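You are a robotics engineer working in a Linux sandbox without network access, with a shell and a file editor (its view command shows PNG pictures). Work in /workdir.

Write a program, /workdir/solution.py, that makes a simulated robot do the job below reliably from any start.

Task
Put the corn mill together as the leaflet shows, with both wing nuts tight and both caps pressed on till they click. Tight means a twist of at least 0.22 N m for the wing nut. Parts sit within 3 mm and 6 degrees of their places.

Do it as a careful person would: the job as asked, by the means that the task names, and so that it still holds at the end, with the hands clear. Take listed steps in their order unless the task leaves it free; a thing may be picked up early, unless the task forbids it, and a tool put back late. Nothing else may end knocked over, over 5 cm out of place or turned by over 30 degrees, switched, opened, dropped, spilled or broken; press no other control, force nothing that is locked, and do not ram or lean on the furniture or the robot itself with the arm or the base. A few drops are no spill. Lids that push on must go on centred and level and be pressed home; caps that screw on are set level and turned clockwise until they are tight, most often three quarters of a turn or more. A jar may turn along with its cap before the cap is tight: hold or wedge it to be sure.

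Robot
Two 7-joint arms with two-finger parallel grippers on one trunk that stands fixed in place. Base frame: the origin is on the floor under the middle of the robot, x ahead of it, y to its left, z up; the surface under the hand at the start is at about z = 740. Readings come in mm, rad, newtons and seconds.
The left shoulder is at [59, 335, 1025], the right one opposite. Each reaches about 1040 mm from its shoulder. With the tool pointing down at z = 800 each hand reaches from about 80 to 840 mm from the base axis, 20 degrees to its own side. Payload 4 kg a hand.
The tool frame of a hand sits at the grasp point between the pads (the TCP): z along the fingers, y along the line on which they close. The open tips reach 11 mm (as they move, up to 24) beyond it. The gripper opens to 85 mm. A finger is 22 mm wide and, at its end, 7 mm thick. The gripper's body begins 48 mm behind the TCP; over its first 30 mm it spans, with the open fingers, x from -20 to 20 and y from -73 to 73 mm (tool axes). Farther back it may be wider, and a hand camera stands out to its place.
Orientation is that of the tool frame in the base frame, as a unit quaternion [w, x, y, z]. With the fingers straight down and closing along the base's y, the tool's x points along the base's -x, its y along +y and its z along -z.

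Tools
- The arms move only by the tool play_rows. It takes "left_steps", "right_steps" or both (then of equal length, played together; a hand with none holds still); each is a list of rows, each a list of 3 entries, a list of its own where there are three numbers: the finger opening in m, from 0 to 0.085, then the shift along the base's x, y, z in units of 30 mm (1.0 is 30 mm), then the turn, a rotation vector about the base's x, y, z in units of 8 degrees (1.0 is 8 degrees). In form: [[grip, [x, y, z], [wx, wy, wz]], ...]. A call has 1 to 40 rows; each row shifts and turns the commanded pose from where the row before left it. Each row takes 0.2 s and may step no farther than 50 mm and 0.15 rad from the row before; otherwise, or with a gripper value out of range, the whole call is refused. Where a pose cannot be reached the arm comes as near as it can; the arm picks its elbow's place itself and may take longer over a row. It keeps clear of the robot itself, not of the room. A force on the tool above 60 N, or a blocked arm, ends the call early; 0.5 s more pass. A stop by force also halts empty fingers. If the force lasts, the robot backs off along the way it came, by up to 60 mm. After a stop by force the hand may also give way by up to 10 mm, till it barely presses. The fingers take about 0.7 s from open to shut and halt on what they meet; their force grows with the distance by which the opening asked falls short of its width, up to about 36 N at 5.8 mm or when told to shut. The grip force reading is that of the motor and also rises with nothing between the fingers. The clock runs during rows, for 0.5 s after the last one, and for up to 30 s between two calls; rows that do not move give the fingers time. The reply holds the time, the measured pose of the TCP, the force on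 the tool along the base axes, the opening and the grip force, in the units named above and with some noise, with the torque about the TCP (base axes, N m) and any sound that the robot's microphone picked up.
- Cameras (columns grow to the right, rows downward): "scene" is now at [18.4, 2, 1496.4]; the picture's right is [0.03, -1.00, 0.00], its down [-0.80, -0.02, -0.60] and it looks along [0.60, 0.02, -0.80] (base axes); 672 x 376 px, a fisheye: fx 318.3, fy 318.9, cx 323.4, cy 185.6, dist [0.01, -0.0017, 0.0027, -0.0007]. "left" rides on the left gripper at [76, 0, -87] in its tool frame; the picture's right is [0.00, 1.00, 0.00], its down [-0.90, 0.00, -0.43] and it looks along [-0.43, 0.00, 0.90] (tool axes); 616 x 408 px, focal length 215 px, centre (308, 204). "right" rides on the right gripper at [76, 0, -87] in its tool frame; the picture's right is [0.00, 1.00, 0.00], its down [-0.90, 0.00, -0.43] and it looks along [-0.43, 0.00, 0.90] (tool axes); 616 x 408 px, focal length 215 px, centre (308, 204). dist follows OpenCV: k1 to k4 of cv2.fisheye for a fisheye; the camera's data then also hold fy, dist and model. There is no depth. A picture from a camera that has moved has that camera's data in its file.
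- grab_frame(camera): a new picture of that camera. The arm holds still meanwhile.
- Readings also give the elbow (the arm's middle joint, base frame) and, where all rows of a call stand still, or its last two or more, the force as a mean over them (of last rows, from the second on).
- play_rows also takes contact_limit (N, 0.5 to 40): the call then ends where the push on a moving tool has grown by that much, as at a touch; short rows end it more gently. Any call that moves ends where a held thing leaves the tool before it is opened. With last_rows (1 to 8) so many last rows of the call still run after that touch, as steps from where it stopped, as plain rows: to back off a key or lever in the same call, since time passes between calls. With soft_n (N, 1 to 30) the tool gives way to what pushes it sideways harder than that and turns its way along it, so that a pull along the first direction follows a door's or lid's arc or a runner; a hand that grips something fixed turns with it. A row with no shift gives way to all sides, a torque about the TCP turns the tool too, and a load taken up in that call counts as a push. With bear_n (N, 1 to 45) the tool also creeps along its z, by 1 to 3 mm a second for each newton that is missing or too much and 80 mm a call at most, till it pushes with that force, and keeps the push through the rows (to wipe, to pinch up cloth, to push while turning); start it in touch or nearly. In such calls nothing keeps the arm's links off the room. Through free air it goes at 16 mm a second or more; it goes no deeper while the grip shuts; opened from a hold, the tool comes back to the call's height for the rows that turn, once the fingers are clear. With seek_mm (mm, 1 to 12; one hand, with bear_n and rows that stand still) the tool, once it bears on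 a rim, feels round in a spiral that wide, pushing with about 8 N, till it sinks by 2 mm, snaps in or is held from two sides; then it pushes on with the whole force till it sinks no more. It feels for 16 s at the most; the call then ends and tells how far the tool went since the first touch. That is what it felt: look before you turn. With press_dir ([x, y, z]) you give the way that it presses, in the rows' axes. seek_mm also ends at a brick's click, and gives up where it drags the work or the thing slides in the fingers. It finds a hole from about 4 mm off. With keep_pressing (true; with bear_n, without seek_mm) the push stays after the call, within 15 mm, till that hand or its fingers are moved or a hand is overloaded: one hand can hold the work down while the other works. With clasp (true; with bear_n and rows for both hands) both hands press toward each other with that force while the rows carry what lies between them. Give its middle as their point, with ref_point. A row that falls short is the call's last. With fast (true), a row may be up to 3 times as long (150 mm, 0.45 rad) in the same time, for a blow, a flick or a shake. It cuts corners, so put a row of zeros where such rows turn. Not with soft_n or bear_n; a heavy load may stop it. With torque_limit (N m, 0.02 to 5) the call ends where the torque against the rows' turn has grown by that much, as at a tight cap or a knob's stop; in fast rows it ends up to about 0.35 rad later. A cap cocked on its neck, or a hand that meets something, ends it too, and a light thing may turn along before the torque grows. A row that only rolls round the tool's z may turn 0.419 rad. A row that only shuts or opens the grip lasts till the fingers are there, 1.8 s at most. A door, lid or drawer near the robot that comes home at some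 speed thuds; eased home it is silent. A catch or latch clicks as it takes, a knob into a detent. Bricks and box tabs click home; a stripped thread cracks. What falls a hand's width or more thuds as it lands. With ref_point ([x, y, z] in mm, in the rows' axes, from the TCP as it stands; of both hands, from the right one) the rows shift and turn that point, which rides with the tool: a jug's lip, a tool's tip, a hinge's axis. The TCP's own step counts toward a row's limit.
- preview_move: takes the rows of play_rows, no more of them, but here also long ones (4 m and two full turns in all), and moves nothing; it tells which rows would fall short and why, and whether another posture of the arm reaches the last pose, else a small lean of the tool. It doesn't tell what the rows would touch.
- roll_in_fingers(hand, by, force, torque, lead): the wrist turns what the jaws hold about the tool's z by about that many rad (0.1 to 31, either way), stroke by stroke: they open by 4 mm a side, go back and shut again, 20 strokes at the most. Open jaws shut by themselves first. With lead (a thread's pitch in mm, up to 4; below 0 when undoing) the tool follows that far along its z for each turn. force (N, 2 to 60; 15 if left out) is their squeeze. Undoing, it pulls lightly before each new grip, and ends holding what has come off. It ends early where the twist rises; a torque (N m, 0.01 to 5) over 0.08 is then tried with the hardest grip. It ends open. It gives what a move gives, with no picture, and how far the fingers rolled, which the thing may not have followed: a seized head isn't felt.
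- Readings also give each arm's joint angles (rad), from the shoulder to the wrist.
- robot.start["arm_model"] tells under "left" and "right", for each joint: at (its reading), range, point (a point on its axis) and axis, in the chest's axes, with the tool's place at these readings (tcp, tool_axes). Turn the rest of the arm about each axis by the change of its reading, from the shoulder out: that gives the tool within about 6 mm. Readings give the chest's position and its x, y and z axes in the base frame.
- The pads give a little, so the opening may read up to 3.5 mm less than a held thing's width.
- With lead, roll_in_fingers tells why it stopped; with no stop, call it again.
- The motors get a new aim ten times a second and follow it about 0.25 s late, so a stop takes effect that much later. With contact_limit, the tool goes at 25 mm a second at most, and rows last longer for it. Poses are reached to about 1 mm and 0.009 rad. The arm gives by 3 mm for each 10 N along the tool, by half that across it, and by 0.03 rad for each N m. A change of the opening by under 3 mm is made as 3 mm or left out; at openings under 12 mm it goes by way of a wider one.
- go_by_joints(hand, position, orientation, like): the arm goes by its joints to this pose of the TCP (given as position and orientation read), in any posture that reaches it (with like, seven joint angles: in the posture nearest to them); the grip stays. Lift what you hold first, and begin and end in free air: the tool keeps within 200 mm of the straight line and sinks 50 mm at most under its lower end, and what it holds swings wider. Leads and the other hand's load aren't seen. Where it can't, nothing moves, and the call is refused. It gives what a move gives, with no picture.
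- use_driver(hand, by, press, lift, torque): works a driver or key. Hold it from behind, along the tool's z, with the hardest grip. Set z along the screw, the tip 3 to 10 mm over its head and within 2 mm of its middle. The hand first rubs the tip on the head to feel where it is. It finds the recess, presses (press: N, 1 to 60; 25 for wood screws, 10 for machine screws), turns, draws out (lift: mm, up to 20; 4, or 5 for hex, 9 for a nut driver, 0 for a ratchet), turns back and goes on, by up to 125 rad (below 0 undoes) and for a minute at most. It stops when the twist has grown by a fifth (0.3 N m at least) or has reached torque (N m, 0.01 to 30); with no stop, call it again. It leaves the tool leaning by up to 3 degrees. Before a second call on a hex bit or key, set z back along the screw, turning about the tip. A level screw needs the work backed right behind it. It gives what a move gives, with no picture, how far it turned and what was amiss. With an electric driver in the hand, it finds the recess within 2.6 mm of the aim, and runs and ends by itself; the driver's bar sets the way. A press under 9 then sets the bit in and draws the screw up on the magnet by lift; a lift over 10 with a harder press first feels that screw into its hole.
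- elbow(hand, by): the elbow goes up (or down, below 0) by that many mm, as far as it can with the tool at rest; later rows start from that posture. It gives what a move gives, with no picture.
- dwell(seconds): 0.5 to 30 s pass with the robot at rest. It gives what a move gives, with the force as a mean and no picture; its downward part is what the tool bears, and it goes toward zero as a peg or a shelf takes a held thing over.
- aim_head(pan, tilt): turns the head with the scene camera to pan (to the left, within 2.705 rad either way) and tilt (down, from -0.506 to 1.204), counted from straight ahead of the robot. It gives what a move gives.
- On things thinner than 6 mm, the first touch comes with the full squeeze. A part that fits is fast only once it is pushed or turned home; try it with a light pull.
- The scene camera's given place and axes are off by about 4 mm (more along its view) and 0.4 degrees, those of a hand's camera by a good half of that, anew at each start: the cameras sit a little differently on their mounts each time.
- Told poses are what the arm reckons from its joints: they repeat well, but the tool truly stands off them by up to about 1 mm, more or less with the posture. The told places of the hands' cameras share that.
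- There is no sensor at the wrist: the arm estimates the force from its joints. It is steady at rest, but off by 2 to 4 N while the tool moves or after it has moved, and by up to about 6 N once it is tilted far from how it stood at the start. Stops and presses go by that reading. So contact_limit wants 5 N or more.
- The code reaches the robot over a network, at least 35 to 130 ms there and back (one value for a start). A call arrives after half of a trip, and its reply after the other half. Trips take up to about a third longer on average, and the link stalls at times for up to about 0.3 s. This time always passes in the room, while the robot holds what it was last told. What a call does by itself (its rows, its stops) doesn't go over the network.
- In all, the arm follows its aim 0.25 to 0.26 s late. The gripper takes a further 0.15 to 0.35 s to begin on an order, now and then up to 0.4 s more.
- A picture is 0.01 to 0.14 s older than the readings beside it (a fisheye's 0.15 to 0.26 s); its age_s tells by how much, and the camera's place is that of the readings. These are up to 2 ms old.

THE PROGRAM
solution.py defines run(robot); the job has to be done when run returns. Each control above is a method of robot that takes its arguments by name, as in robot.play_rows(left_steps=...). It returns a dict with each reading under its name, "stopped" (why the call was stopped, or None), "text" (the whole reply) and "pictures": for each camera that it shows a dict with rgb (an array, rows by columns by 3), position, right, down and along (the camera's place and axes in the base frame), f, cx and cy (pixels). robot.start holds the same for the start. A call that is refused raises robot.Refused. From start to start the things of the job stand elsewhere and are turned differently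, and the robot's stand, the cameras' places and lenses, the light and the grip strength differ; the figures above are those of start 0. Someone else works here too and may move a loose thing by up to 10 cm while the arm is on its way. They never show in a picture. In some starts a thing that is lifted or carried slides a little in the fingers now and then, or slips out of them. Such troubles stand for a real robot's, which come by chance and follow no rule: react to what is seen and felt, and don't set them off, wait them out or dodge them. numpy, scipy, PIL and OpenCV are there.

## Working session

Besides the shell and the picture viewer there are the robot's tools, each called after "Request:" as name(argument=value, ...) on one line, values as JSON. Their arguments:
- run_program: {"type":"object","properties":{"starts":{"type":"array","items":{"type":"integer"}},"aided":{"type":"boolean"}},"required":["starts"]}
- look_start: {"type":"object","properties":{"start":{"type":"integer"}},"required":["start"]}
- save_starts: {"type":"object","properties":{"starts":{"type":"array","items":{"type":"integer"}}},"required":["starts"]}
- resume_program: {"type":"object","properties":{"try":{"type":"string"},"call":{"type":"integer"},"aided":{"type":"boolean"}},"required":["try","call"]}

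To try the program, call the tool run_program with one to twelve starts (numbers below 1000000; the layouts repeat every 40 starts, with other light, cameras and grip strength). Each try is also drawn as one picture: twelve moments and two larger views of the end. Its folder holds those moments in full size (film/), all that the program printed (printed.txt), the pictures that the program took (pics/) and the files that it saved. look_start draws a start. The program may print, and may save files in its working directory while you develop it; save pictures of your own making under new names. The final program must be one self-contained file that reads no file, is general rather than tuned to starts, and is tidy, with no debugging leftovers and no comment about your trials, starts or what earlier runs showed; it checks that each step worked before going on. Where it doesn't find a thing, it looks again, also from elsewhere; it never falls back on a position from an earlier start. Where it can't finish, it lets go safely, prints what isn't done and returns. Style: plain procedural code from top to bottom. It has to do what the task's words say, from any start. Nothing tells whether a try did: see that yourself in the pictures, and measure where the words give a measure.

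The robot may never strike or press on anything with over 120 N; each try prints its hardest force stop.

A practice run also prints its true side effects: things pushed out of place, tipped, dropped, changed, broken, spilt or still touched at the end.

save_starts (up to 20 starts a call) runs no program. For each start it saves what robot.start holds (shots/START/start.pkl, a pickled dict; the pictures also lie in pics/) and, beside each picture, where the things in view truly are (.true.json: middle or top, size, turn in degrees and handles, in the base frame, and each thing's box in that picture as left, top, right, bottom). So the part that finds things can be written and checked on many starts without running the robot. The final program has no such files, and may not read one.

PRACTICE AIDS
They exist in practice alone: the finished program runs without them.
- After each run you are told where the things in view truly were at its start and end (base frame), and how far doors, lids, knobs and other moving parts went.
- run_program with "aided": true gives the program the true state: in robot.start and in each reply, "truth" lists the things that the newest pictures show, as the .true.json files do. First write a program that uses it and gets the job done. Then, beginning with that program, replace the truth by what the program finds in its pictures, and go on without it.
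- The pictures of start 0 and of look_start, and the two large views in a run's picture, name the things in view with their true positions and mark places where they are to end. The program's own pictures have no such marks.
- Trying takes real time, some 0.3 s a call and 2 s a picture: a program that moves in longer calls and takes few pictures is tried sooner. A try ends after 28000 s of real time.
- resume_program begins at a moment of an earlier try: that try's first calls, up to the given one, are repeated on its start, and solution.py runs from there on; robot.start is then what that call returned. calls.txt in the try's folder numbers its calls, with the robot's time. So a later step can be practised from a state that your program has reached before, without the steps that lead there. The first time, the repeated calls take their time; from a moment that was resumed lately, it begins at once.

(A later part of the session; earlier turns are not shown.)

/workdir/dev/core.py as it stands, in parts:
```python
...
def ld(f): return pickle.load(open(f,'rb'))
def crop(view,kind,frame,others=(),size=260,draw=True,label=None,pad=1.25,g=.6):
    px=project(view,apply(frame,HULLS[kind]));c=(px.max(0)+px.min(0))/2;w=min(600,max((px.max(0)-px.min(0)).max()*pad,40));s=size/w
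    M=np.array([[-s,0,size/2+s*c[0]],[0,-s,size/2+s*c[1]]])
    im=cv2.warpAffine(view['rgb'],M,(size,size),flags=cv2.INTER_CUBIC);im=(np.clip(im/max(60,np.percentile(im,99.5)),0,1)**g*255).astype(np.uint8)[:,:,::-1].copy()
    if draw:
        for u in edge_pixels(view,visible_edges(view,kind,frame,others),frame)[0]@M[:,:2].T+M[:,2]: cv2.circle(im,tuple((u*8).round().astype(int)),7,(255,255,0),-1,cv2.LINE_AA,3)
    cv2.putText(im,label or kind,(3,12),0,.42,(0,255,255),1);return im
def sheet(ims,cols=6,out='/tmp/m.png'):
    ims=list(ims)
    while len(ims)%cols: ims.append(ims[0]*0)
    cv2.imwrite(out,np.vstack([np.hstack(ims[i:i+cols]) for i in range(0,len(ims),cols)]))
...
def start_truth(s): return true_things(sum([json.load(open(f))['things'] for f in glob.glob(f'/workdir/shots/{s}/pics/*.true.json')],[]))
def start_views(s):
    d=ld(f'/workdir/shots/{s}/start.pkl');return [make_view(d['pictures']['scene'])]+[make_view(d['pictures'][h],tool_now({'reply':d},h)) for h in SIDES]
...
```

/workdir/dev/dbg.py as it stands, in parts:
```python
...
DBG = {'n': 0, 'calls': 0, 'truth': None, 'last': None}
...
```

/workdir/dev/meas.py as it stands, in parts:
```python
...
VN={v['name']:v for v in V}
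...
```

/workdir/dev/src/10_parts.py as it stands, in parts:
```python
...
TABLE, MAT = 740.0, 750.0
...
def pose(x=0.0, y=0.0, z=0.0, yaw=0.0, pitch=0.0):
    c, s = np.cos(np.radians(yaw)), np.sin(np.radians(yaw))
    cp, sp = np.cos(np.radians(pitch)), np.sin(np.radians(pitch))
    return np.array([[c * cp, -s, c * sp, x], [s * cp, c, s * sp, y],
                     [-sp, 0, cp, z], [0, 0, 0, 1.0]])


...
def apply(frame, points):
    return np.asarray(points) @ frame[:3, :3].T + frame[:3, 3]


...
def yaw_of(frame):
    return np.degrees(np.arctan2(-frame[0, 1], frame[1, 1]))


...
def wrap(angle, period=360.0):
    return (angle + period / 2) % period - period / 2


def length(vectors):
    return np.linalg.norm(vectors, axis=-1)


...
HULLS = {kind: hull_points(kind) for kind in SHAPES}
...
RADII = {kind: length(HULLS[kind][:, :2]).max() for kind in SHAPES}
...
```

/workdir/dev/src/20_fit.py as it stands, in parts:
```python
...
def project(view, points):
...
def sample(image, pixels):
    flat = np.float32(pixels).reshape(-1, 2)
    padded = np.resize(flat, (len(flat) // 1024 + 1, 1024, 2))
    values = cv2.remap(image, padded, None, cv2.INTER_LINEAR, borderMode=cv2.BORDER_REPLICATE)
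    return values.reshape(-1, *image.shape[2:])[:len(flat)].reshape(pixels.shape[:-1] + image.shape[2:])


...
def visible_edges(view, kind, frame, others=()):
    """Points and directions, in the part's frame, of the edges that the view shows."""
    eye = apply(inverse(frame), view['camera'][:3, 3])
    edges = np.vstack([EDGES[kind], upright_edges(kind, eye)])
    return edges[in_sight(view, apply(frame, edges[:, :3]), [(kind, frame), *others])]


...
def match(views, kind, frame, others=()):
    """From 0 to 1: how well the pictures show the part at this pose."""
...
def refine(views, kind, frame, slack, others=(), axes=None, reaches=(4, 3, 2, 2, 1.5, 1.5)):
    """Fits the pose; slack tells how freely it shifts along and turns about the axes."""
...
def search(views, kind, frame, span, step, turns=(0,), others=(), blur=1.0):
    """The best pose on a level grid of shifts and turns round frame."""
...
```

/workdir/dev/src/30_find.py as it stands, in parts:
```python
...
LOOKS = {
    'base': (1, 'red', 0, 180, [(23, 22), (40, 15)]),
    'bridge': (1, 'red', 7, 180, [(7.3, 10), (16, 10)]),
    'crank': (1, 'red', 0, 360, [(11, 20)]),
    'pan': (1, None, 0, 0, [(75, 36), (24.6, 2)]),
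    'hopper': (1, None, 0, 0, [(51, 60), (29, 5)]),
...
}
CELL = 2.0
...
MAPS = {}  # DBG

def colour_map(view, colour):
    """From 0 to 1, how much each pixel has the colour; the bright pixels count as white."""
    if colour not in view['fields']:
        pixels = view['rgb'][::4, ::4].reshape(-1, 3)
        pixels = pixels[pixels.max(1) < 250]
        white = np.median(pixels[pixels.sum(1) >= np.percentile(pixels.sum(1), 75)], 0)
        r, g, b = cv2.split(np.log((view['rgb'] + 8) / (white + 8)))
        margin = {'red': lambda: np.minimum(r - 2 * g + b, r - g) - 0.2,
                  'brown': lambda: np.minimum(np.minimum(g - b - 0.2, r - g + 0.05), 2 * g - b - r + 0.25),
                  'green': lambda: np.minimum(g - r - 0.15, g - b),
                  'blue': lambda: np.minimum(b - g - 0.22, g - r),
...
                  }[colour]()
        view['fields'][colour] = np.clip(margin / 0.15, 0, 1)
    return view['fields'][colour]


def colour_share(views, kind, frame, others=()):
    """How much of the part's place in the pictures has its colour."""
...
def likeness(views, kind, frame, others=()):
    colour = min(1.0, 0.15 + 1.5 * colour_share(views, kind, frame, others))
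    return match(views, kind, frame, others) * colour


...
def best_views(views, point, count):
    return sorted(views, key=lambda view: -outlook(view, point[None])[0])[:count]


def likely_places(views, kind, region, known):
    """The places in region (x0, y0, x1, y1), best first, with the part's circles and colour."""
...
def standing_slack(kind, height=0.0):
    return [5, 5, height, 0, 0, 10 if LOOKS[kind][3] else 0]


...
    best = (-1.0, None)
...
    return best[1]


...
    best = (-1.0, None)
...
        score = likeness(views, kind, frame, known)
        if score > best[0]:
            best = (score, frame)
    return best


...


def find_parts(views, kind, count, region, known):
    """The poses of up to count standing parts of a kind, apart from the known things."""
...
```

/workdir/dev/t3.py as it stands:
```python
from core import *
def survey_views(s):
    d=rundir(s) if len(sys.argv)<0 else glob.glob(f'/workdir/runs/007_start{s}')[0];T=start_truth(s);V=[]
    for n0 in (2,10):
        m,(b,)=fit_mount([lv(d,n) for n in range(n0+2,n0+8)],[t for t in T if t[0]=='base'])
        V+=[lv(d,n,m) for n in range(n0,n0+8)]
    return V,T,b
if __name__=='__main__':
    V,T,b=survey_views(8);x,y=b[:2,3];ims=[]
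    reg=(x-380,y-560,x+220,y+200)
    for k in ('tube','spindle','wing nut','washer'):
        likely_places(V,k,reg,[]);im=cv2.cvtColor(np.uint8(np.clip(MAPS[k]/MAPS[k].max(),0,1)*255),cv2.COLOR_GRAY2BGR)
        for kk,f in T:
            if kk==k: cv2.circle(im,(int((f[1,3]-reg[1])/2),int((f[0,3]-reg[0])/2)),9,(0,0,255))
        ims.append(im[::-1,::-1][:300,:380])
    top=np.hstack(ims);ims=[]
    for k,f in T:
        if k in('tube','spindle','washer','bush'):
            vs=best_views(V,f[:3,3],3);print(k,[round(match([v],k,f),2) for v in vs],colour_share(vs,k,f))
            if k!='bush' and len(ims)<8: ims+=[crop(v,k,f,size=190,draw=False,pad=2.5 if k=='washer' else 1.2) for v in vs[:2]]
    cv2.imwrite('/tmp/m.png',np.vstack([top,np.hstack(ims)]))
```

View /tmp/m.png

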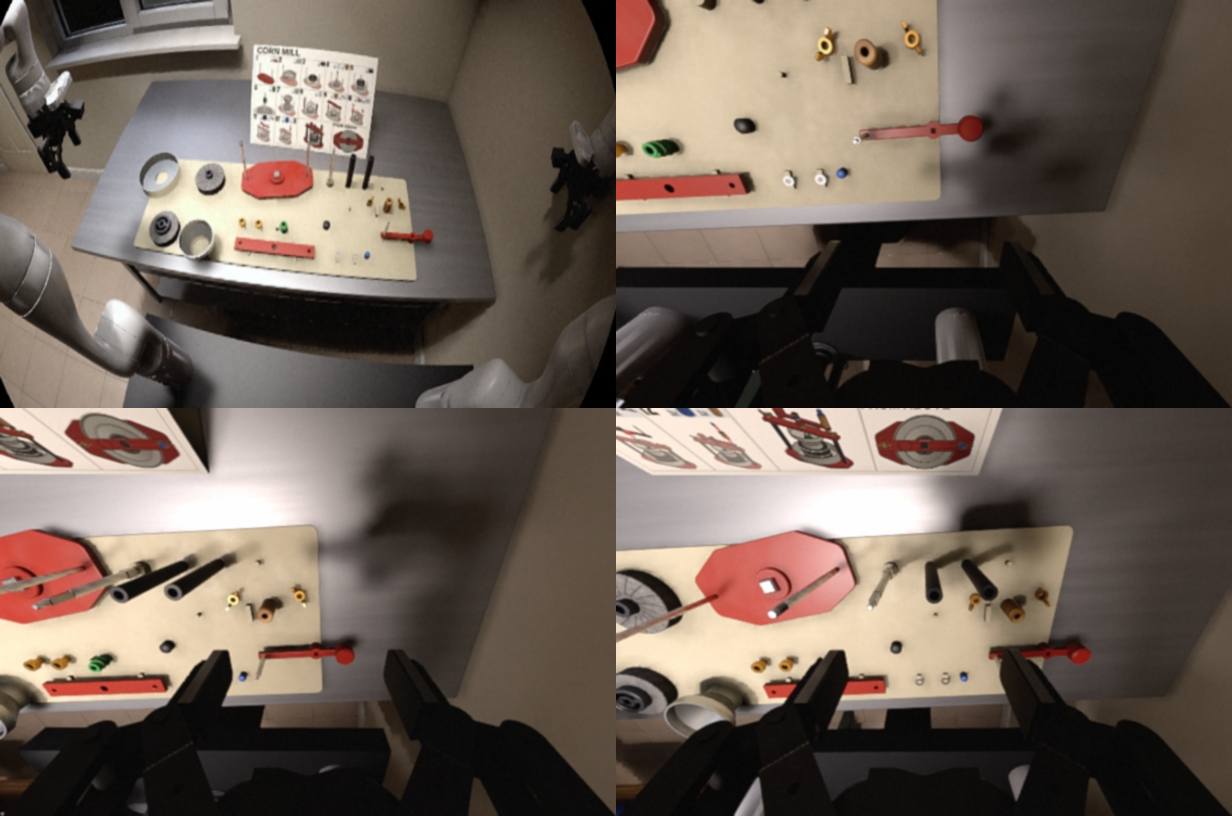

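```bash
cd /workdir/dev; export OMP_NUM_THREADS=1; python3 - <<'E'
import re
p='src/30_find.py';s=open(p).read()
s=s.replace("""                  'black': lambda: np.minimum((-0.6 - g) / 3, b - r + 0.15)}[colour]()""",
"""                  'black': lambda: (cv2.morphologyEx(r, cv2.MORPH_BLACKHAT, np.ones((71, 71))) - 0.6) / 3
                  }[colour]()""")
i=s.index('def fit_standing')
s=s[:i]+'''def colour_search(views, kind, place, span):
    """The pose near place at which a long part covers most of its colour."""
    line = np.arange(-span, span + 0.01, 4)
    shifts = place + np.array([(x, y, 0) for x in line for y in line])
    hull = HULLS[kind][HULLS[kind][:, 2] < 35][::3] * [0.94, 0.8, 1]
    best = (-1.0, None)
    for yaw in range(0, LOOKS[kind][3], 4):
        points = apply(pose(yaw=yaw), hull) + shifts[:, None]
        shares = sum(sample(colour_map(view, LOOKS[kind][1]), project(view, points)).mean(1) for view in views)
        if shares.max() > best[0]:
            best = (shares.max(), pose(*shifts[shares.argmax()], yaw))
    return best[1]


def fit_standing(views, kind, place, known):
    """The likeness and pose of a part that stands near place, on the mat or beside it."""
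    best = (-1.0, None)
    for level in (MAT,) if kind == 'base' else (MAT, TABLE):
        frame = pose(*place[:2], level + LOOKS[kind][2])
        turns = np.arange(0, LOOKS[kind][3] or 1, 15)
        if RADII[kind] > 90:
            frame, turns = colour_search(views[:2], kind, frame[:3, 3], 52), (-4, -2, 0, 2, 4)
        frame = search(views, kind, frame, 8, 2, turns, known, 1.3)
        frame = refine(views, kind, frame, standing_slack(kind), known, reaches=(3, 2, 1.5))
        score = likeness(views, kind, frame, known)
        if score > best[0]:
            best = (score, frame)
    return best


def identify(views, kind, place, known):
    """Like fit_standing, with a likeness of 0 where another kind of part fits better."""
    score, frame = fit_standing(views, kind, place, known)
    rivals = [other for other in LOOKS if other != kind and LOOKS[other][1] == LOOKS[kind][1] == 'brown']
    if score > FAIR and any(fit_standing(views, other, place, known)[0] > score for other in rivals):
        return 0.0, frame
    return score, frame


def find_parts(views, kind, count, region, known):
    """The poses of up to count standing parts of a kind, apart from the known things."""
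    fits = []
    for place in likely_places(views, kind, region, known)[:count + (3 if RADII[kind] > 40 else 11)]:
        score, frame = identify(best_views(views, place, 3), kind, place, known)
        note('   try', kind, place[:2], round(score, 2), frame[:3, 3])  # DBG
        if score > FAIR and all(length((frame - other)[:2, 3]) > 12 for _, other in fits):
            fits.append((score, frame))
        if sum(score > SURE for score, _ in fits) == count:
            break
    return [frame for _, frame in sorted(fits, key=lambda fit: -fit[0])[:count]]
'''
s=s.replace("CELL = 2.0\n","CELL = 2.0\nFAIR, SURE = 0.22, 0.52\n")
open(p,'w').write(s)
E
cat >> core.py <<'E'
L=[]
def note(*a): L.append(a)
E
cat > t1.py <<'E'
import core
from core import *
for s in range(20):
    L.clear();t=time.time();f=find_parts(start_views(s),'base',1,(250,-350,950,550),[]);tr=[x for k,x in start_truth(s) if k=='base'][0]
    print(s,(f[0]-tr)[:2,3],round(wrap(yaw_of(f[0])-yaw_of(tr),180),1),[float(round(a[3],2)) for a in L],round(time.time()-t,1),end=' | ' if s%2==0 else '\n')
E
cat > t2.py <<'E'
from t3 import *
for s in map(int,sys.argv[1:]):
    V,T,b=survey_views(s);t=time.time()
    known=[('base',b)];x,y=b[:2,3]
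    for k in list(LOOKS)[1:]:
        L.clear();t1=time.time();fs=find_parts(V,k,LOOKS[k][0],(x-380,y-560,x+220,y+580),known);known+=[(k,f) for f in fs]
        tr=[x for kk,x in T if kk==k]
        err=[min(((f-x)[:3,3] for x in tr),key=length).round().tolist() if tr else f[:3,3].round().tolist() for f in fs]
        print('  ',k,err,round(wrap(yaw_of(fs[0])-yaw_of(tr[0]),LOOKS[k][3])) if tr and fs and LOOKS[k][3] else '',np.array([a[3] for a in L]),round(time.time()-t1))
    print('t',round(time.time()-t))
E
(python3 t1.py > /tmp/a.txt 2>&1; python3 t2.py 4 >> /tmp/a.txt 2>&1) & python3 t2.py 8 6 19; wait; cat /tmp/a.txt
```

```text
   bridge [[1.0, 0.0, 0.0]] 0 [0.37 0.38 0.83] 4
   crank [[0.0, -0.0, 0.0]] 0 [0.66] 3
   pan [[0.0, 0.0, 0.0]]  [0.7] 2
   hopper [[-0.0, 0.0, 0.0]]  [0.69] 2
   runner stone [[0.0, -1.0, 0.0]] 88 [0.72] 3
   bed stone [[0.0, -0.0, 0.0]]  [0.72] 2
   tube [[0.0, -0.0, 0.0], [0.0, -0.0, 0.0]]  [0.76 0.02 0.76] 2
   worm [[0.0, 0.0, 0.0]]  [0.71] 1
   grip [[0.0, 0.0, 0.0]]  [0.71] 2
   bush [[1.0, 0.0, 0.0], [132.0, -432.0, -10.0]]  [0.69 0.33 0.4  0.   0.1  0.04 0.15 0.05 0.13 0.05 0.07 0.05 0.02] 9
   wing nut [[574.0, -140.0, 750.0]]  [0.47 0.09 0.07 0.05 0.05 0.03 0.03 0.03 0.04 0.04 0.03 0.04 0.02] 17
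   blue cap [[417.0, -134.0, 750.0]]  [0.66] 1
   black cap [[483.0, -9.0, 750.0]]  [0.79] 1
   spindle [[1.0, -1.0, 0.0]] 11 [ 0.06  0.03 -0.03 -0.03  0.07  0.05  0.1   0.14  0.4   0.01 -0.05  0.2 ] 13
   washer [[-0.0, -0.0, 0.0], [46.0, 236.0, 0.0]]  [0.58 0.51 0.47 0.25 0.19 0.18 0.16 0.17 0.14 0.11 0.2  0.18 0.11] 3
t 66
   bridge [[-0.0, -0.0, 0.0]] 0 [0.32 0.33 0.04 0.79] 5
   crank [[0.0, -1.0, 0.0]] 0 [0.65] 2
   pan [[-1.0, -1.0, 0.0]]  [0.66] 1
   hopper [[-1.0, -2.0, 0.0]]  [0.74] 1
   runner stone [[-0.0, -1.0, 0.0]] 46 [0.66] 3
   bed stone [[-0.0, -0.0, 0.0]]  [0.74] 2
   tube [[-1.0, -0.0, 0.0], [0.0, -1.0, 0.0]]  [0.69 0.64] 2
   worm [[0.0, -1.0, 0.0]]  [0.74] 1
   grip [[-0.0, -0.0, 0.0]]  [0.77] 2
   bush [[1.0, -1.0, 1.0], [-0.0, -1.0, 0.0]]  [0.76 0.6 ] 4
   wing nut [[391.0, -287.0, 750.0]]  [0.38 0.16 0.08 0.01 0.05 0.02 0.01 0.   0.05 0.02 0.04 0.04 0.04] 16
   blue cap [[450.0, -305.0, 750.0]]  [0.65] 1
   black cap [[371.0, -35.0, 750.0]]  [0.78] 1
   spindle [[161.0, 331.0, 0.0]] 13 [0.01 0.32 0.17 0.12 0.14 0.15 0.07 0.11 0.15 0.04 0.16 0.02] 12
   washer [[0.0, -0.0, 0.0], [0.0, -0.0, 0.0]]  [0.68 0.58] 1
t 55
   bridge [[-0.0, 1.0, 0.0]] 0 [0.32 0.36 0.8 ] 4
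   crank [[-0.0, -1.0, 0.0]] 0 [0.7] 2
   pan [[-1.0, -0.0, 0.0]]  [0.67] 1
   hopper [[1.0, 0.0, 0.0]]  [0.67] 2
   runner stone [[-0.0, 0.0, 0.0]] 48 [0.65] 3
   bed stone [[-0.0, 0.0, 0.0]]  [0.72] 2
   tube [[-0.0, 0.0, 0.0], [-0.0, 0.0, 0.0]]  [0.14 0.81 0.13 0.82] 2
   worm [[-1.0, 1.0, 0.0]]  [0.77] 1
   grip [[-1.0, 0.0, 0.0]]  [0.76] 2
   bush [[-1.0, 1.0, 0.0], [-1.0, 0.0, 0.0]]  [0.53 0.54] 4
   wing nut [[734.0, -275.0, 750.0], [626.0, -283.0, 750.0]]  [0.49 0.44 0.26 0.03 0.03 0.04 0.04 0.17 0.04 0.04 0.03 0.04 0.03] 17
   blue cap [[469.0, -269.0, 750.0]]  [0.61] 1
   black cap [[765.0, -112.0, 750.0]]  [0.4  0.17 0.24 0.13 0.12 0.12 0.1  0.1  0.08 0.1  0.12 0.14] 3
   spindle [[-359.0, 299.0, 0.0]] -22 [ 0.01  0.03  0.05  0.07  0.07  0.28  0.1  -0.01  0.05  0.05  0.03 -0.  ] 13
   washer [[-1.0, 0.0, 0.0], [-1.0, 0.0, 0.0]]  [0.53 0.53] 1
t 58
0 [ 3.99 -0.18] 0.0 [0.56] 1.6 | 1 [1.86 0.61] 0.3 [0.62] 1.4
2 [ 0.63 -2.31] -0.6 [0.64] 1.4 | 3 [2.48 0.54] -0.6 [0.19, 0.25, 0.2, 0.67] 4.6
4 [-0.21  0.89] -0.3 [0.68] 1.4 | 5 [ 2.18 -0.46] 0.0 [0.59] 1.4
6 [-2.33 -1.03] 0.4 [0.64] 1.4 | 7 [-1.96 -0.06] 0.3 [0.63] 1.3
8 [1.91 0.75] -0.1 [0.66] 1.4 | 9 [ 2.21 -1.66] -0.1 [0.64] 1.3
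10 [  0.29 -11.48] 4.4 [0.29, 0.65, 0.23, 0.65] 4.3 | 11 [-0.12  0.48] 1.1 [0.62] 1.5
12 [-1.15  0.12] 0.3 [0.58] 1.4 | 13 [ 1.29 -1.31] 0.7 [0.64] 1.4
14 [0.2  1.63] -0.1 [0.29, 0.59] 2.5 | 15 [ 0.14 -2.02] 0.7 [0.51, 0.51, 0.43, 0.23] 4.6
16 [2.3  0.89] -0.9 [0.6] 1.4 | 17 [ 2.94 -2.27] 0.6 [0.67] 1.4
18 [-0.48 -1.1 ] -0.4 [0.65] 1.4 | 19 [ 1.56 -3.27] -0.8 [0.64] 1.6
   bridge [[0.0, -0.0, 0.0]] 0 [0.35 0.32 0.79] 4
   crank [[-0.0, -1.0, 0.0]] 0 [0.67] 2
   pan [[0.0, -1.0, 0.0]]  [0.7] 2
   hopper [[1.0, -1.0, 0.0]]  [0.74] 2
   runner stone [[0.0, -1.0, 0.0]] -7 [0.7] 3
   bed stone [[0.0, -1.0, 0.0]]  [0.74] 2
   tube [[-0.0, -1.0, 0.0], [0.0, -1.0, 0.0]]  [0.65 0.01 0.01 0.66] 3
   worm [[0.0, -0.0, 0.0]]  [0.76] 1
   grip [[-0.0, -1.0, 0.0]]  [0.79] 2
   bush [[0.0, -0.0, 0.0], [43.0, -429.0, -10.0]]  [0.47 0.2  0.45 0.   0.06 0.09 0.06 0.06 0.05 0.05 0.05 0.09 0.05] 7
   wing nut [[523.0, -239.0, 750.0]]  [0.49 0.06 0.1  0.04 0.01 0.02 0.02 0.2  0.03 0.04 0.06 0.05 0.05] 16
   blue cap [[547.0, -196.0, 750.0]]  [0.63] 1
   black cap [[271.0, -106.0, 750.0]]  [0.71] 1
   spindle [[135.0, 331.0, -10.0]] 13 [0.16 0.04 0.17 0.08 0.27 0.2  0.03 0.05 0.19 0.07 0.12 0.1 ] 12
   washer [[0.0, -0.0, 0.0], [-0.0, -0.0, 0.0]]  [0.71 0.48 0.56] 2
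t 61
```

```bash
cd /workdir/dev; export OMP_NUM_THREADS=1; ls ../runs/00[3-6]_start1 | head -120 | tr '\n' ' '; cat > /tmp/t.py <<'E'
import sys;sys.path.insert(0,'/workdir/dev')
from t3 import *
ims=[]
for s,places in ((8,[(574,-140),(583,-272)]),(4,[(523,-239)]),(19,[(734,-275),(626,-283)])):
    V,T,b=survey_views(s)
    for p in places:
        vs=best_views(V,np.array([*p,750.]),3);sc,f=fit_standing(vs,'wing nut',np.array([*p,750.]),[]);print(sc,f[:3,3],match(vs,'wing nut',f),colour_share(vs,'wing nut',f))
        ims+=[crop(v,'wing nut',f,size=200,draw=dr) for v in vs[:1] for dr in (0,1)]
    for k,f in T:
        if k=='runner stone':
            vs=best_views(V,f[:3,3],3);ims+=[crop(vs[0],k,f,size=200,draw=dr) for dr in (0,1)]
        if k in('spindle','bush'):
            vs=best_views(V,f[:3,3],3);ims+=[crop(vs[0],k,f,size=200,draw=False)];print(s,k,[round(match([v],k,f),2) for v in vs],colour_share(vs,k,f))
sheet(ims,6)
E
python3 /tmp/t.py
```

```text
../runs/003_start1: calls.txt far.pkl film film.png near0.pkl near1.pkl near2.pkl near3.pkl near4.pkl near5.pkl near6.pkl near7.pkl near8.pkl pics printed.txt solution.py  ../runs/004_start1: bar_a.pkl bar_b.pkl base_a.pkl base_b.pkl base_c.pkl base_d.pkl bed_a.pkl bed_b.pkl bush_a.pkl bush_b.pkl calls.txt cap_a.pkl cap_b.pkl film film.png grip_a.pkl grip_b.pkl hopper_a.pkl hopper_b.pkl hub_a.pkl hub_b.pkl hub_c.pkl leaf0.pkl leaf1.pkl leaf10.pkl leaf11.pkl leaf2.pkl leaf3.pkl leaf4.pkl leaf5.pkl leaf6.pkl leaf7.pkl leaf8.pkl leaf9.pkl pan_a.pkl pan_b.pkl pics pin_c.pkl post_a.pkl post_b.pkl printed.txt runner_a.pkl runner_b.pkl s1.pkl s2.pkl s3.pkl s4.pkl s5.pkl s6.pkl s7.pkl s8.pkl solution.py spindle_a.pkl spindle_b.pkl tube_a.pkl tube_b.pkl washer_a.pkl washer_b.pkl worm_a.pkl worm_b.pkl  ../runs/005_start1: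 cal_left0.pkl cal_left1.pkl cal_left2.pkl cal_left3.pkl cal_left4.pkl cal_left5.pkl cal_left6.pkl cal_right0.pkl cal_right1.pkl cal_right2.pkl cal_right3.pkl cal_right4.pkl cal_right5.pkl cal_right6.pkl calls.txt film film.png pics printed.txt solution.py  ../runs/006_start1: bed_grip.pkl bed_held.pkl bed_pre.pkl bed_side.pkl bed_under.pkl bush_grip.pkl bush_held.pkl bush_pre.pkl bush_side.pkl bush_under.pkl cal_left0.pkl cal_left1.pkl cal_left2.pkl cal_left3.pkl cal_left4.pkl cal_left5.pkl cal_left6.pkl 0.4175906270993257 [ 574.05 -139.92  750.  ] 0.4175906270993257 0.73017085
0.041004198183101345 [ 578.76 -265.75  740.  ] 0.12198803765039544 0.12408863
8 bush [np.float64(0.56), np.float64(0.76), np.float64(0.7)] 0.6177165
8 bush [np.float64(0.8), np.float64(0.75), np.float64(0.62)] 0.19047832
8 spindle [np.float64(0.35), np.float64(0.36), np.float64(0.48)] 1.0
0.40928196291704316 [ 522.81 -239.05  750.  ] 0.43180024766016206 0.53190017
4 bush [np.float64(0.67), np.float64(0.84), np.float64(0.54)] 0.093768954
4 bush [np.float64(0.78), np.float64(0.88), np.float64(0.66)] 0.30199787
4 spindle [np.float64(0.34), np.float64(0.18), np.float64(0.22)] 1.0
0.48707893933722035 [ 734.17 -275.23  750.  ] 0.48707893933722035 0.9041529
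0.3990100964780605 [ 626.38 -282.91  750.  ] 0.3990100964780605 0.61679786
19 bush [np.float64(0.66), np.float64(0.71), np.float64(0.61)] 0.4083402
19 bush [np.float64(0.81), np.float64(0.56), np.float64(0.71)] 0.37307948
19 spindle [np.float64(0.49), np.float64(0.41), np.float64(0.41)] 1.0
```

View /tmp/m.png

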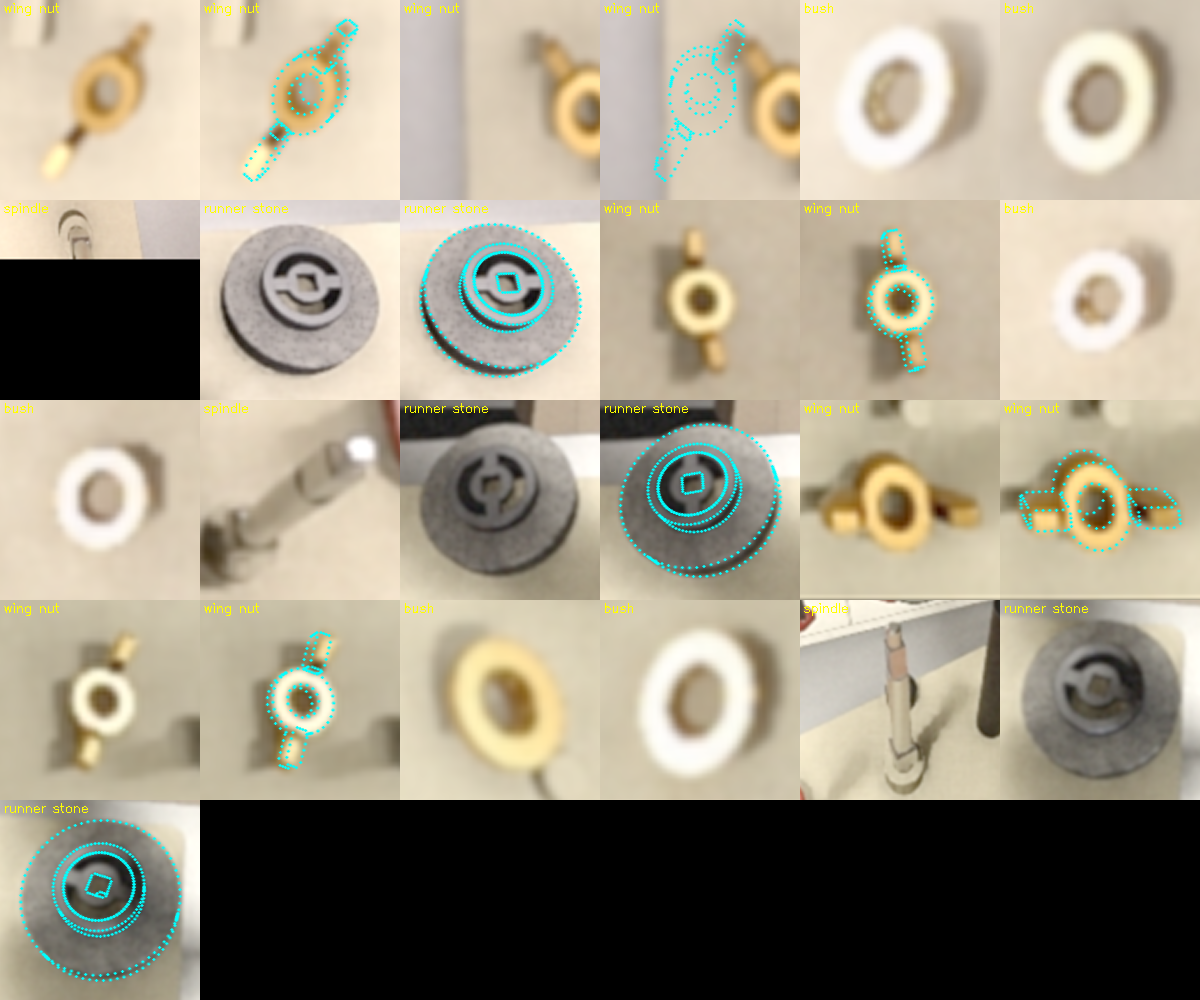

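```bash
cd /workdir/dev; export OMP_NUM_THREADS=1; ls ../runs/006_start1 | tr '\n' ' '; cat dims.py
```

```text
bed_grip.pkl bed_held.pkl bed_pre.pkl bed_side.pkl bed_under.pkl bush_grip.pkl bush_held.pkl bush_pre.pkl bush_side.pkl bush_under.pkl cal_left0.pkl cal_left1.pkl cal_left2.pkl cal_left3.pkl cal_left4.pkl cal_left5.pkl cal_left6.pkl cal_right0.pkl cal_right1.pkl cal_right2.pkl cal_right3.pkl cal_right4.pkl cal_right5.pkl cal_right6.pkl calls.txt cap_grip.pkl cap_held.pkl cap_pre.pkl cap_side.pkl cap_under.pkl film film.png hopper_grip.pkl hopper_held.pkl hopper_pre.pkl hopper_side.pkl hopper_under.pkl nut_grip.pkl nut_held.pkl nut_pre.pkl nut_side.pkl nut_under.pkl pan_grip.pkl pan_held.pkl pan_pre.pkl pan_side.pkl pan_under.pkl pics printed.txt runner_grip.pkl runner_held.pkl runner_pre.pkl runner_side.pkl runner_under.pkl solution.py spindle_grip.pkl spindle_held.pkl spindle_pre.pkl spindle_side.pkl spindle_side2.pkl spindle_under.pkl tube_grip.pkl tube_held.pkl tube_pre.pkl tube_side.pkl tube_side2.pkl tube_under.pkl import core
from core import *
from scipy.spatial import cKDTree
def octa(a,b,c,d): return [(a,-b),(a,b),(c,d),(-c,d),(-a,b),(-a,-b),(-c,-d),(c,-d)]
B={
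'base':(lambda a,b,c,d,z1,r,z2,s,z3,px,pr,pz:([slab(octa(a,b,c,d),0,z1),rod(r,z1,z2),block(s,s,z2,z3),rod(pr,z1,pz,px),rod(pr,z1,pz,-px)],[]),[116,26,58,62,16,22,22,18,30,100,4,165]),
'pan':(lambda R0,R,H,ri,rf,zf,rh:([rod(R0,0,H,top=R)],[rod(rf,zf,H+.01,top=ri),rod(rh,-1,zf+.01)]),[76,76,36,73,73,3,24]),
'bed stone':(lambda R,z,r,H,rh:([rod(R,0,z),rod(r,z,H)],[rod(rh,10,H+.01)]),[50,24,13,38,7.4]),
'bush':(lambda R,z0,z1,r,H,r0,rh:([rod(R,z0,z1),rod(r,z1,H),rod(r0,0,z0)],[rod(rh,-1,H+1)]),[11,12,14,8,20,7,5.4]),
'spindle':(lambda r,z1,s,a,b,t,z2,rp,H:([rod(r,12,z1),block(s,s,a,b),block(t,t,z1,z2),rod(rp,z2,H)],[]),[5,118,12,22,39,7,134,3,144]),
'runner stone':(lambda R,z,r,H,ri,zi,s:([rod(R,0,z),rod(r,z,H)],[rod(ri,zi,H+1),block(s,s,-1,zi+.01)]),[50,26,27.6,38,22,36,13]),
'worm':(lambda R,a,b,r,H,rh:([rod(R,a,b),rod(r,0,H)],[rod(rh,-1,H+1)]),[11,2,26,9,30,5.4]),
'hopper':(lambda R,z,H,r,z0,ri,rb:([rod(R,z,H),rod(r,z0,z,top=R-2),rod(r,0,z0)],[rod(ri,z,H+1),rod(rb,z0,z+.01,top=ri),rod(rb,-1,z0+.01)]),[53,48,60,34,14,50,31]),
'tube':(lambda r,H,h:([rod(r,0,H)],[rod(h,-1,H+1)]),[9,122,4.5]),
'bridge':(lambda L,W,H,a,b,px:([block(L,W,0,H)],[rod(a,-1,H+1),rod(b,-1,H+1,px),rod(b,-1,H+1,-px)]),[228,32,10,7.4,4.6,100]),
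'washer':(lambda r,H,h:([rod(r,0,H)],[rod(h,-1,H+1)]),[8,1.8,4.4]),
'wing nut':(lambda r,H,h,x,l,w,z:([rod(r,0,H),block(l,w,6,z,x),block(l,w,6,z,-x)],[rod(h,-1,H+1)]),[8,10,4,13,12,3.5,20]),
'crank':(lambda e,w,z0,z1,R,a,b,wx,r,px,pr,pz,tr,H,s:([block(e-wx,w,z0,z1,(e+wx)/2),rod(R,a,b,wx),rod(r,0,z1),rod(pr,z1,pz,px),rod(tr,pz,H,px)],[block(s,s,-1,z1+1)]),[103,16,8,16,16,8,28,-45,11,95,4,64,3,75.5,7.8]),
'black cap':(lambda R,z,H,t:([rod(R,0,z),rod(R,z,H,top=t)],[]),[10.4,14,17,5]),
'grip':(lambda r,H,h:([rod(r,0,H)],[rod(h,-1,H+1)]),[12,44,4.5]),
}
def setk(k,p):
    SHAPES[k]=B[k][0](*np.round(p,1));EDGES[k]=level_edges(k)
def bundle(V,things,iters=(4,3,3,2,2,1.5,1.5),far=330):
    P={k:np.array(B[k][1],float) for k in B};off={};n=12
    for k in P: off[k]=n;n+=len(P[k]);setk(k,P[k])
    n0=n;n+=3*len(things);n1=n;n+=3*len(V);tot=np.zeros(n)
    for reach in iters:
        pri=np.r_[np.full(12,.01),np.full(n0-12,1.),np.full(n1-n0,.1),np.full(n-n1,20.)]
        N=np.diag(pri);g=np.zeros(n);g[n1:]=-pri[n1:]*tot[n1:]
        for i,(k,f) in enumerate(things):
            if k not in B: continue
            alt=[]
            for j in range(len(P[k])):
                setk(k,P[k]+.1*np.eye(len(P[k]))[j]);alt.append((SHAPES[k],EDGES[k]))
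            setk(k,P[k]);s0=SHAPES[k]
            for iv,v in enumerate(V):
                c=v['camera']
                if length(c[:3,3]-apply(f,[0,0,HEIGHTS[k]/2]))>(far if RADII[k]>30 else 240): continue
                e=visible_edges(v,k,f,things[:i]+things[i+1:])
                if len(e)<15: continue
                rows,val=edge_equations(v,e,f,f[:3,3],reach);a=np.zeros((len(e),n));h=v['h']*6
                a[:,h:h+6]=-np.c_[rows[:,:3]@c[:3,:3],(rows[:,3:]+np.radians(np.cross(f[:3,3]-c[:3,3],rows[:,:3])))@c[:3,:3]]
                a[:,n0+3*i:n0+3*i+3]=rows[:,[0,1,5]];a[:,n1+3*iv:n1+3*iv+3]=-rows[:,:3]
                eye=apply(inverse(f),c[:3,3])
                for j,(s,E) in enumerate(alt):
                    SHAPES[k]=s;E=np.vstack([E,upright_edges(k,eye)]);d,ix=cKDTree(E).query(e);D=E[ix,:3]-e[:,:3];t=unit(E[ix,3:]+e[:,3:]);D-=t*(D*t).sum(1)[:,None];D[length(D)>.25]=0
                    a[:,off[k]+j]=(rows[:,:3]*(D@f[:3,:3].T)).sum(1)/.1
                SHAPES[k]=s0;N+=a.T@a;g+=a.T@val
        x=np.linalg.solve(N,g)*1.3;tot+=x
        for k in P: P[k]+=x[off[k]:off[k]+len(P[k])];setk(k,P[k])
        for i,(k,f) in enumerate(things): u=x[n0+3*i:n0+3*i+3];things[i]=(k,shifted(f,(u[0],u[1],0))@pose(yaw=u[2]))
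        for iv,v in enumerate(V): u=x[v['h']*6:][:6];v['camera']=shifted(v['camera']@shifted(turned(np.eye(4),u[3:],np.zeros(3)),u[:3]),x[n1+3*iv:][:3])
    print('mount change',tot[:6],tot[6:12],'view shifts',tot[n1:].reshape(-1,3).std(0))
    import inspect
    for k in P:
        if any(t[0]==k for t in things): print(k,' '.join(f'{a}={b:.1f}' for a,b in zip(inspect.signature(B[k][0]).parameters,P[k])))
if __name__=='__main__':
    from meas import V,things,VN,rn
    for v in V: v['h']=int(v['name'].startswith(rn+('cal_right',)))
    for i,(k,f) in enumerate(things):
        if k=='crank': things[i]=(k,f@pose(5))
        if k=='black cap': things[i]=(k,pose(352,-153,750))
    bundle(V,things,(5,4,3,3,2,2,2,1.5,1.5))
    print([(k,f[:2,3],round(yaw_of(f),1)) for k,f in things if k in('base','black cap','crank')])
    get=lambda k,i:[t for t in things if t[0]==k][i]
    L=[('s1','pan',0),('hopper_b','hopper',0),('s3','hopper',0),('s6','crank',0),('s4','black cap',0),('s3','bush',0)]
    sheet([crop(VN[n],*get(k,i),pad=1.1) for n,k,i in L])
    pickle.dump(things,open('things1.pkl','wb'))
```

```bash
cd /workdir/dev; export OMP_NUM_THREADS=1; cat meas.py; cat > /tmp/t.py <<'E'
import sys;sys.path.insert(0,'/workdir/dev')
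from core import *
from meas import V,VN,rn
things=ld('things1.pkl');ims=[]
for k,names in (('wing nut',['nut_pre','nut_grip']),('runner stone',['runner_pre','runner_grip','runner_a'])):
    for n in names:
        for v in [v for v in V if v['name']==n][:1]:
            f=min([f for kk,f in things if kk==k],key=lambda f:length(f[:3,3]-v['tool'][:3,3]))
            ims+=[crop(v,k,f,size=300,draw=dr,pad=1.2 if k=='wing nut' else .65) for dr in (0,1)]
sheet(ims,4)
E
python3 /tmp/t.py | tail -3
```

```text
from core import *
import json
def oldview(f,mount=np.eye(4),gap=85):
    p=ld(f);T=np.eye(4);T[:3,3],T[:3,:3]=p['tcp'];v=make_view(p,T,gap,mount);v['name']=os.path.basename(f)[:-4];return v
things=true_things(sum([json.load(open(f))['things'] for f in glob.glob('/workdir/shots/1/pics/*.true.json')],[]))
things+=[('wing nut',pose(340,-384,750,-64)),('wing nut',pose(470,-356,750,174)),('black cap',pose(355,-157,750))]
rn=('spindle','tube','washer','hub','pin','grip','cap','s4','s5','s6','s7','s8')
V=[]
for h in ('left','right'):
    fs=sorted(glob.glob(f'/workdir/runs/006_start1/cal_{h}*.pkl'))
    big=[t for t in things if t[0] in('base','bed stone','runner stone','bridge','tube','pan')]
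    m,fr=fit_mount([oldview(f) for f in fs],big);print(h,m[:3,3],turn_between(np.eye(4),m),[(f-t[1])[:2,3] for f,t in zip(fr,big)])
    fs+=[f for f in sorted(glob.glob('/workdir/runs/004_start1/*.pkl')) if os.path.basename(f).startswith(rn)==(h=='right') and 'leaf' not in f]
    V+=[oldview(f,m) for f in fs]
VN={v['name']:v for v in V}
def near(k,f,d=260): return [v for v in V if length(v['camera'][:3,3]-apply(f,[0,0,HEIGHTS[k]/2]))<d]
things=[(k,refine(near(k,f),k,f,[5,5,0,0,0,5 if k in('base','crank','bridge','wing nut') else 0],[t for t in things if t[1] is not f])) for k,f in things]
def get(k,i=0): return [t for t in things if t[0]==k][i]
if __name__=='__main__':
    L=[('base_d','base',0),('base_b','base',0),('pan_b','pan',0),('s1','pan',0),('bed_a','bed stone',0),('runner_a','runner stone',0),('runner_b','runner stone',0),('s1','runner stone',0),('hopper_b','hopper',0),('s3','hopper',0),('worm_a','worm',0),('s3','worm',0),('worm_b','bush',1),('s3','bridge',0),('s6','spindle',0),('spindle_a','tube',0),('s6','crank',0),('hub_b','crank',0),('washer_b','washer',0),('grip_b','wing nut',0),('s5','wing nut',0),('grip_a','grip',0),('s4','black cap',0),('cap_a','black cap',0)]
    sheet([crop(VN[n],*get(k,i),pad=1.1) for n,k,i in L])
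left [ 0.55 -1.37 -4.07] [-0.24 -0.01  0.04] [array([-0.09,  0.41]), array([-1.52,  1.4 ]), array([-0.44,  0.44]), array([-1.17,  0.59]), array([ 2.89, -2.05]), array([0., 0.]), array([-0.68, -0.87])]
right [ 1.93  0.12 -4.87] [0.01 0.19 0.03] [array([-0.66,  0.59]), array([-0.52,  1.91]), array([-0.25,  0.26]), array([-0.69,  1.14]), array([-0.17, -0.16]), array([-0.77, -1.36]), array([-0.97, -0.43])]
```

View /tmp/m.png

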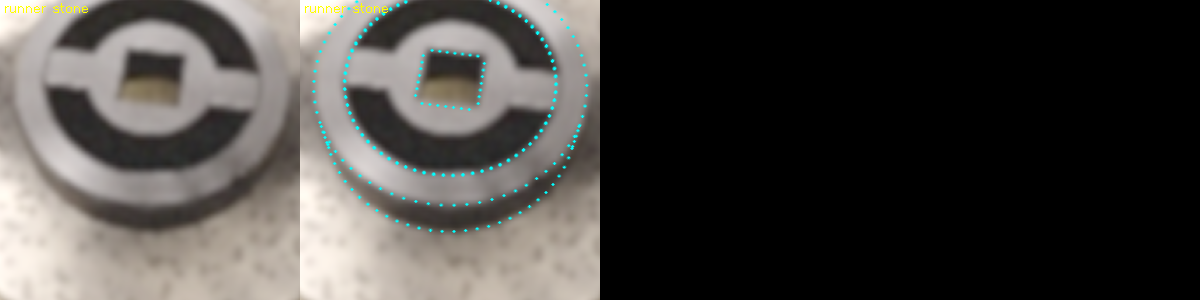

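```bash
cd /workdir/dev; export OMP_NUM_THREADS=1; cat > /tmp/t.py <<'E'
import sys;sys.path.insert(0,'/workdir/dev')
from core import *
from meas import V,VN,rn,oldview
things=ld('things1.pkl');ims=[]
nuts=[f for kk,f in things if kk=='wing nut']
for f in nuts:
    vs=sorted([v for v in V if len(visible_edges(v,'wing nut',f))>30],key=lambda v:length(v['camera'][:3,3]-f[:3,3]))[:3]
    f=refine(vs,'wing nut',f,[3,3,0,0,0,5])
    for v in vs: ims+=[crop(v,'wing nut',f,size=200,draw=dr,pad=1.2) for dr in (0,1)]
for n in ('nut_pre','nut_grip','nut_held'):
    p=ld(f'/workdir/runs/006_start1/{n}.pkl');ims.append(cv2.resize(p['rgb'][120:320,208:408,::-1],(200,200)))
sheet(ims,6)
E
python3 /tmp/t.py | tail -3 >/dev/null
```

```text
(no output)
```

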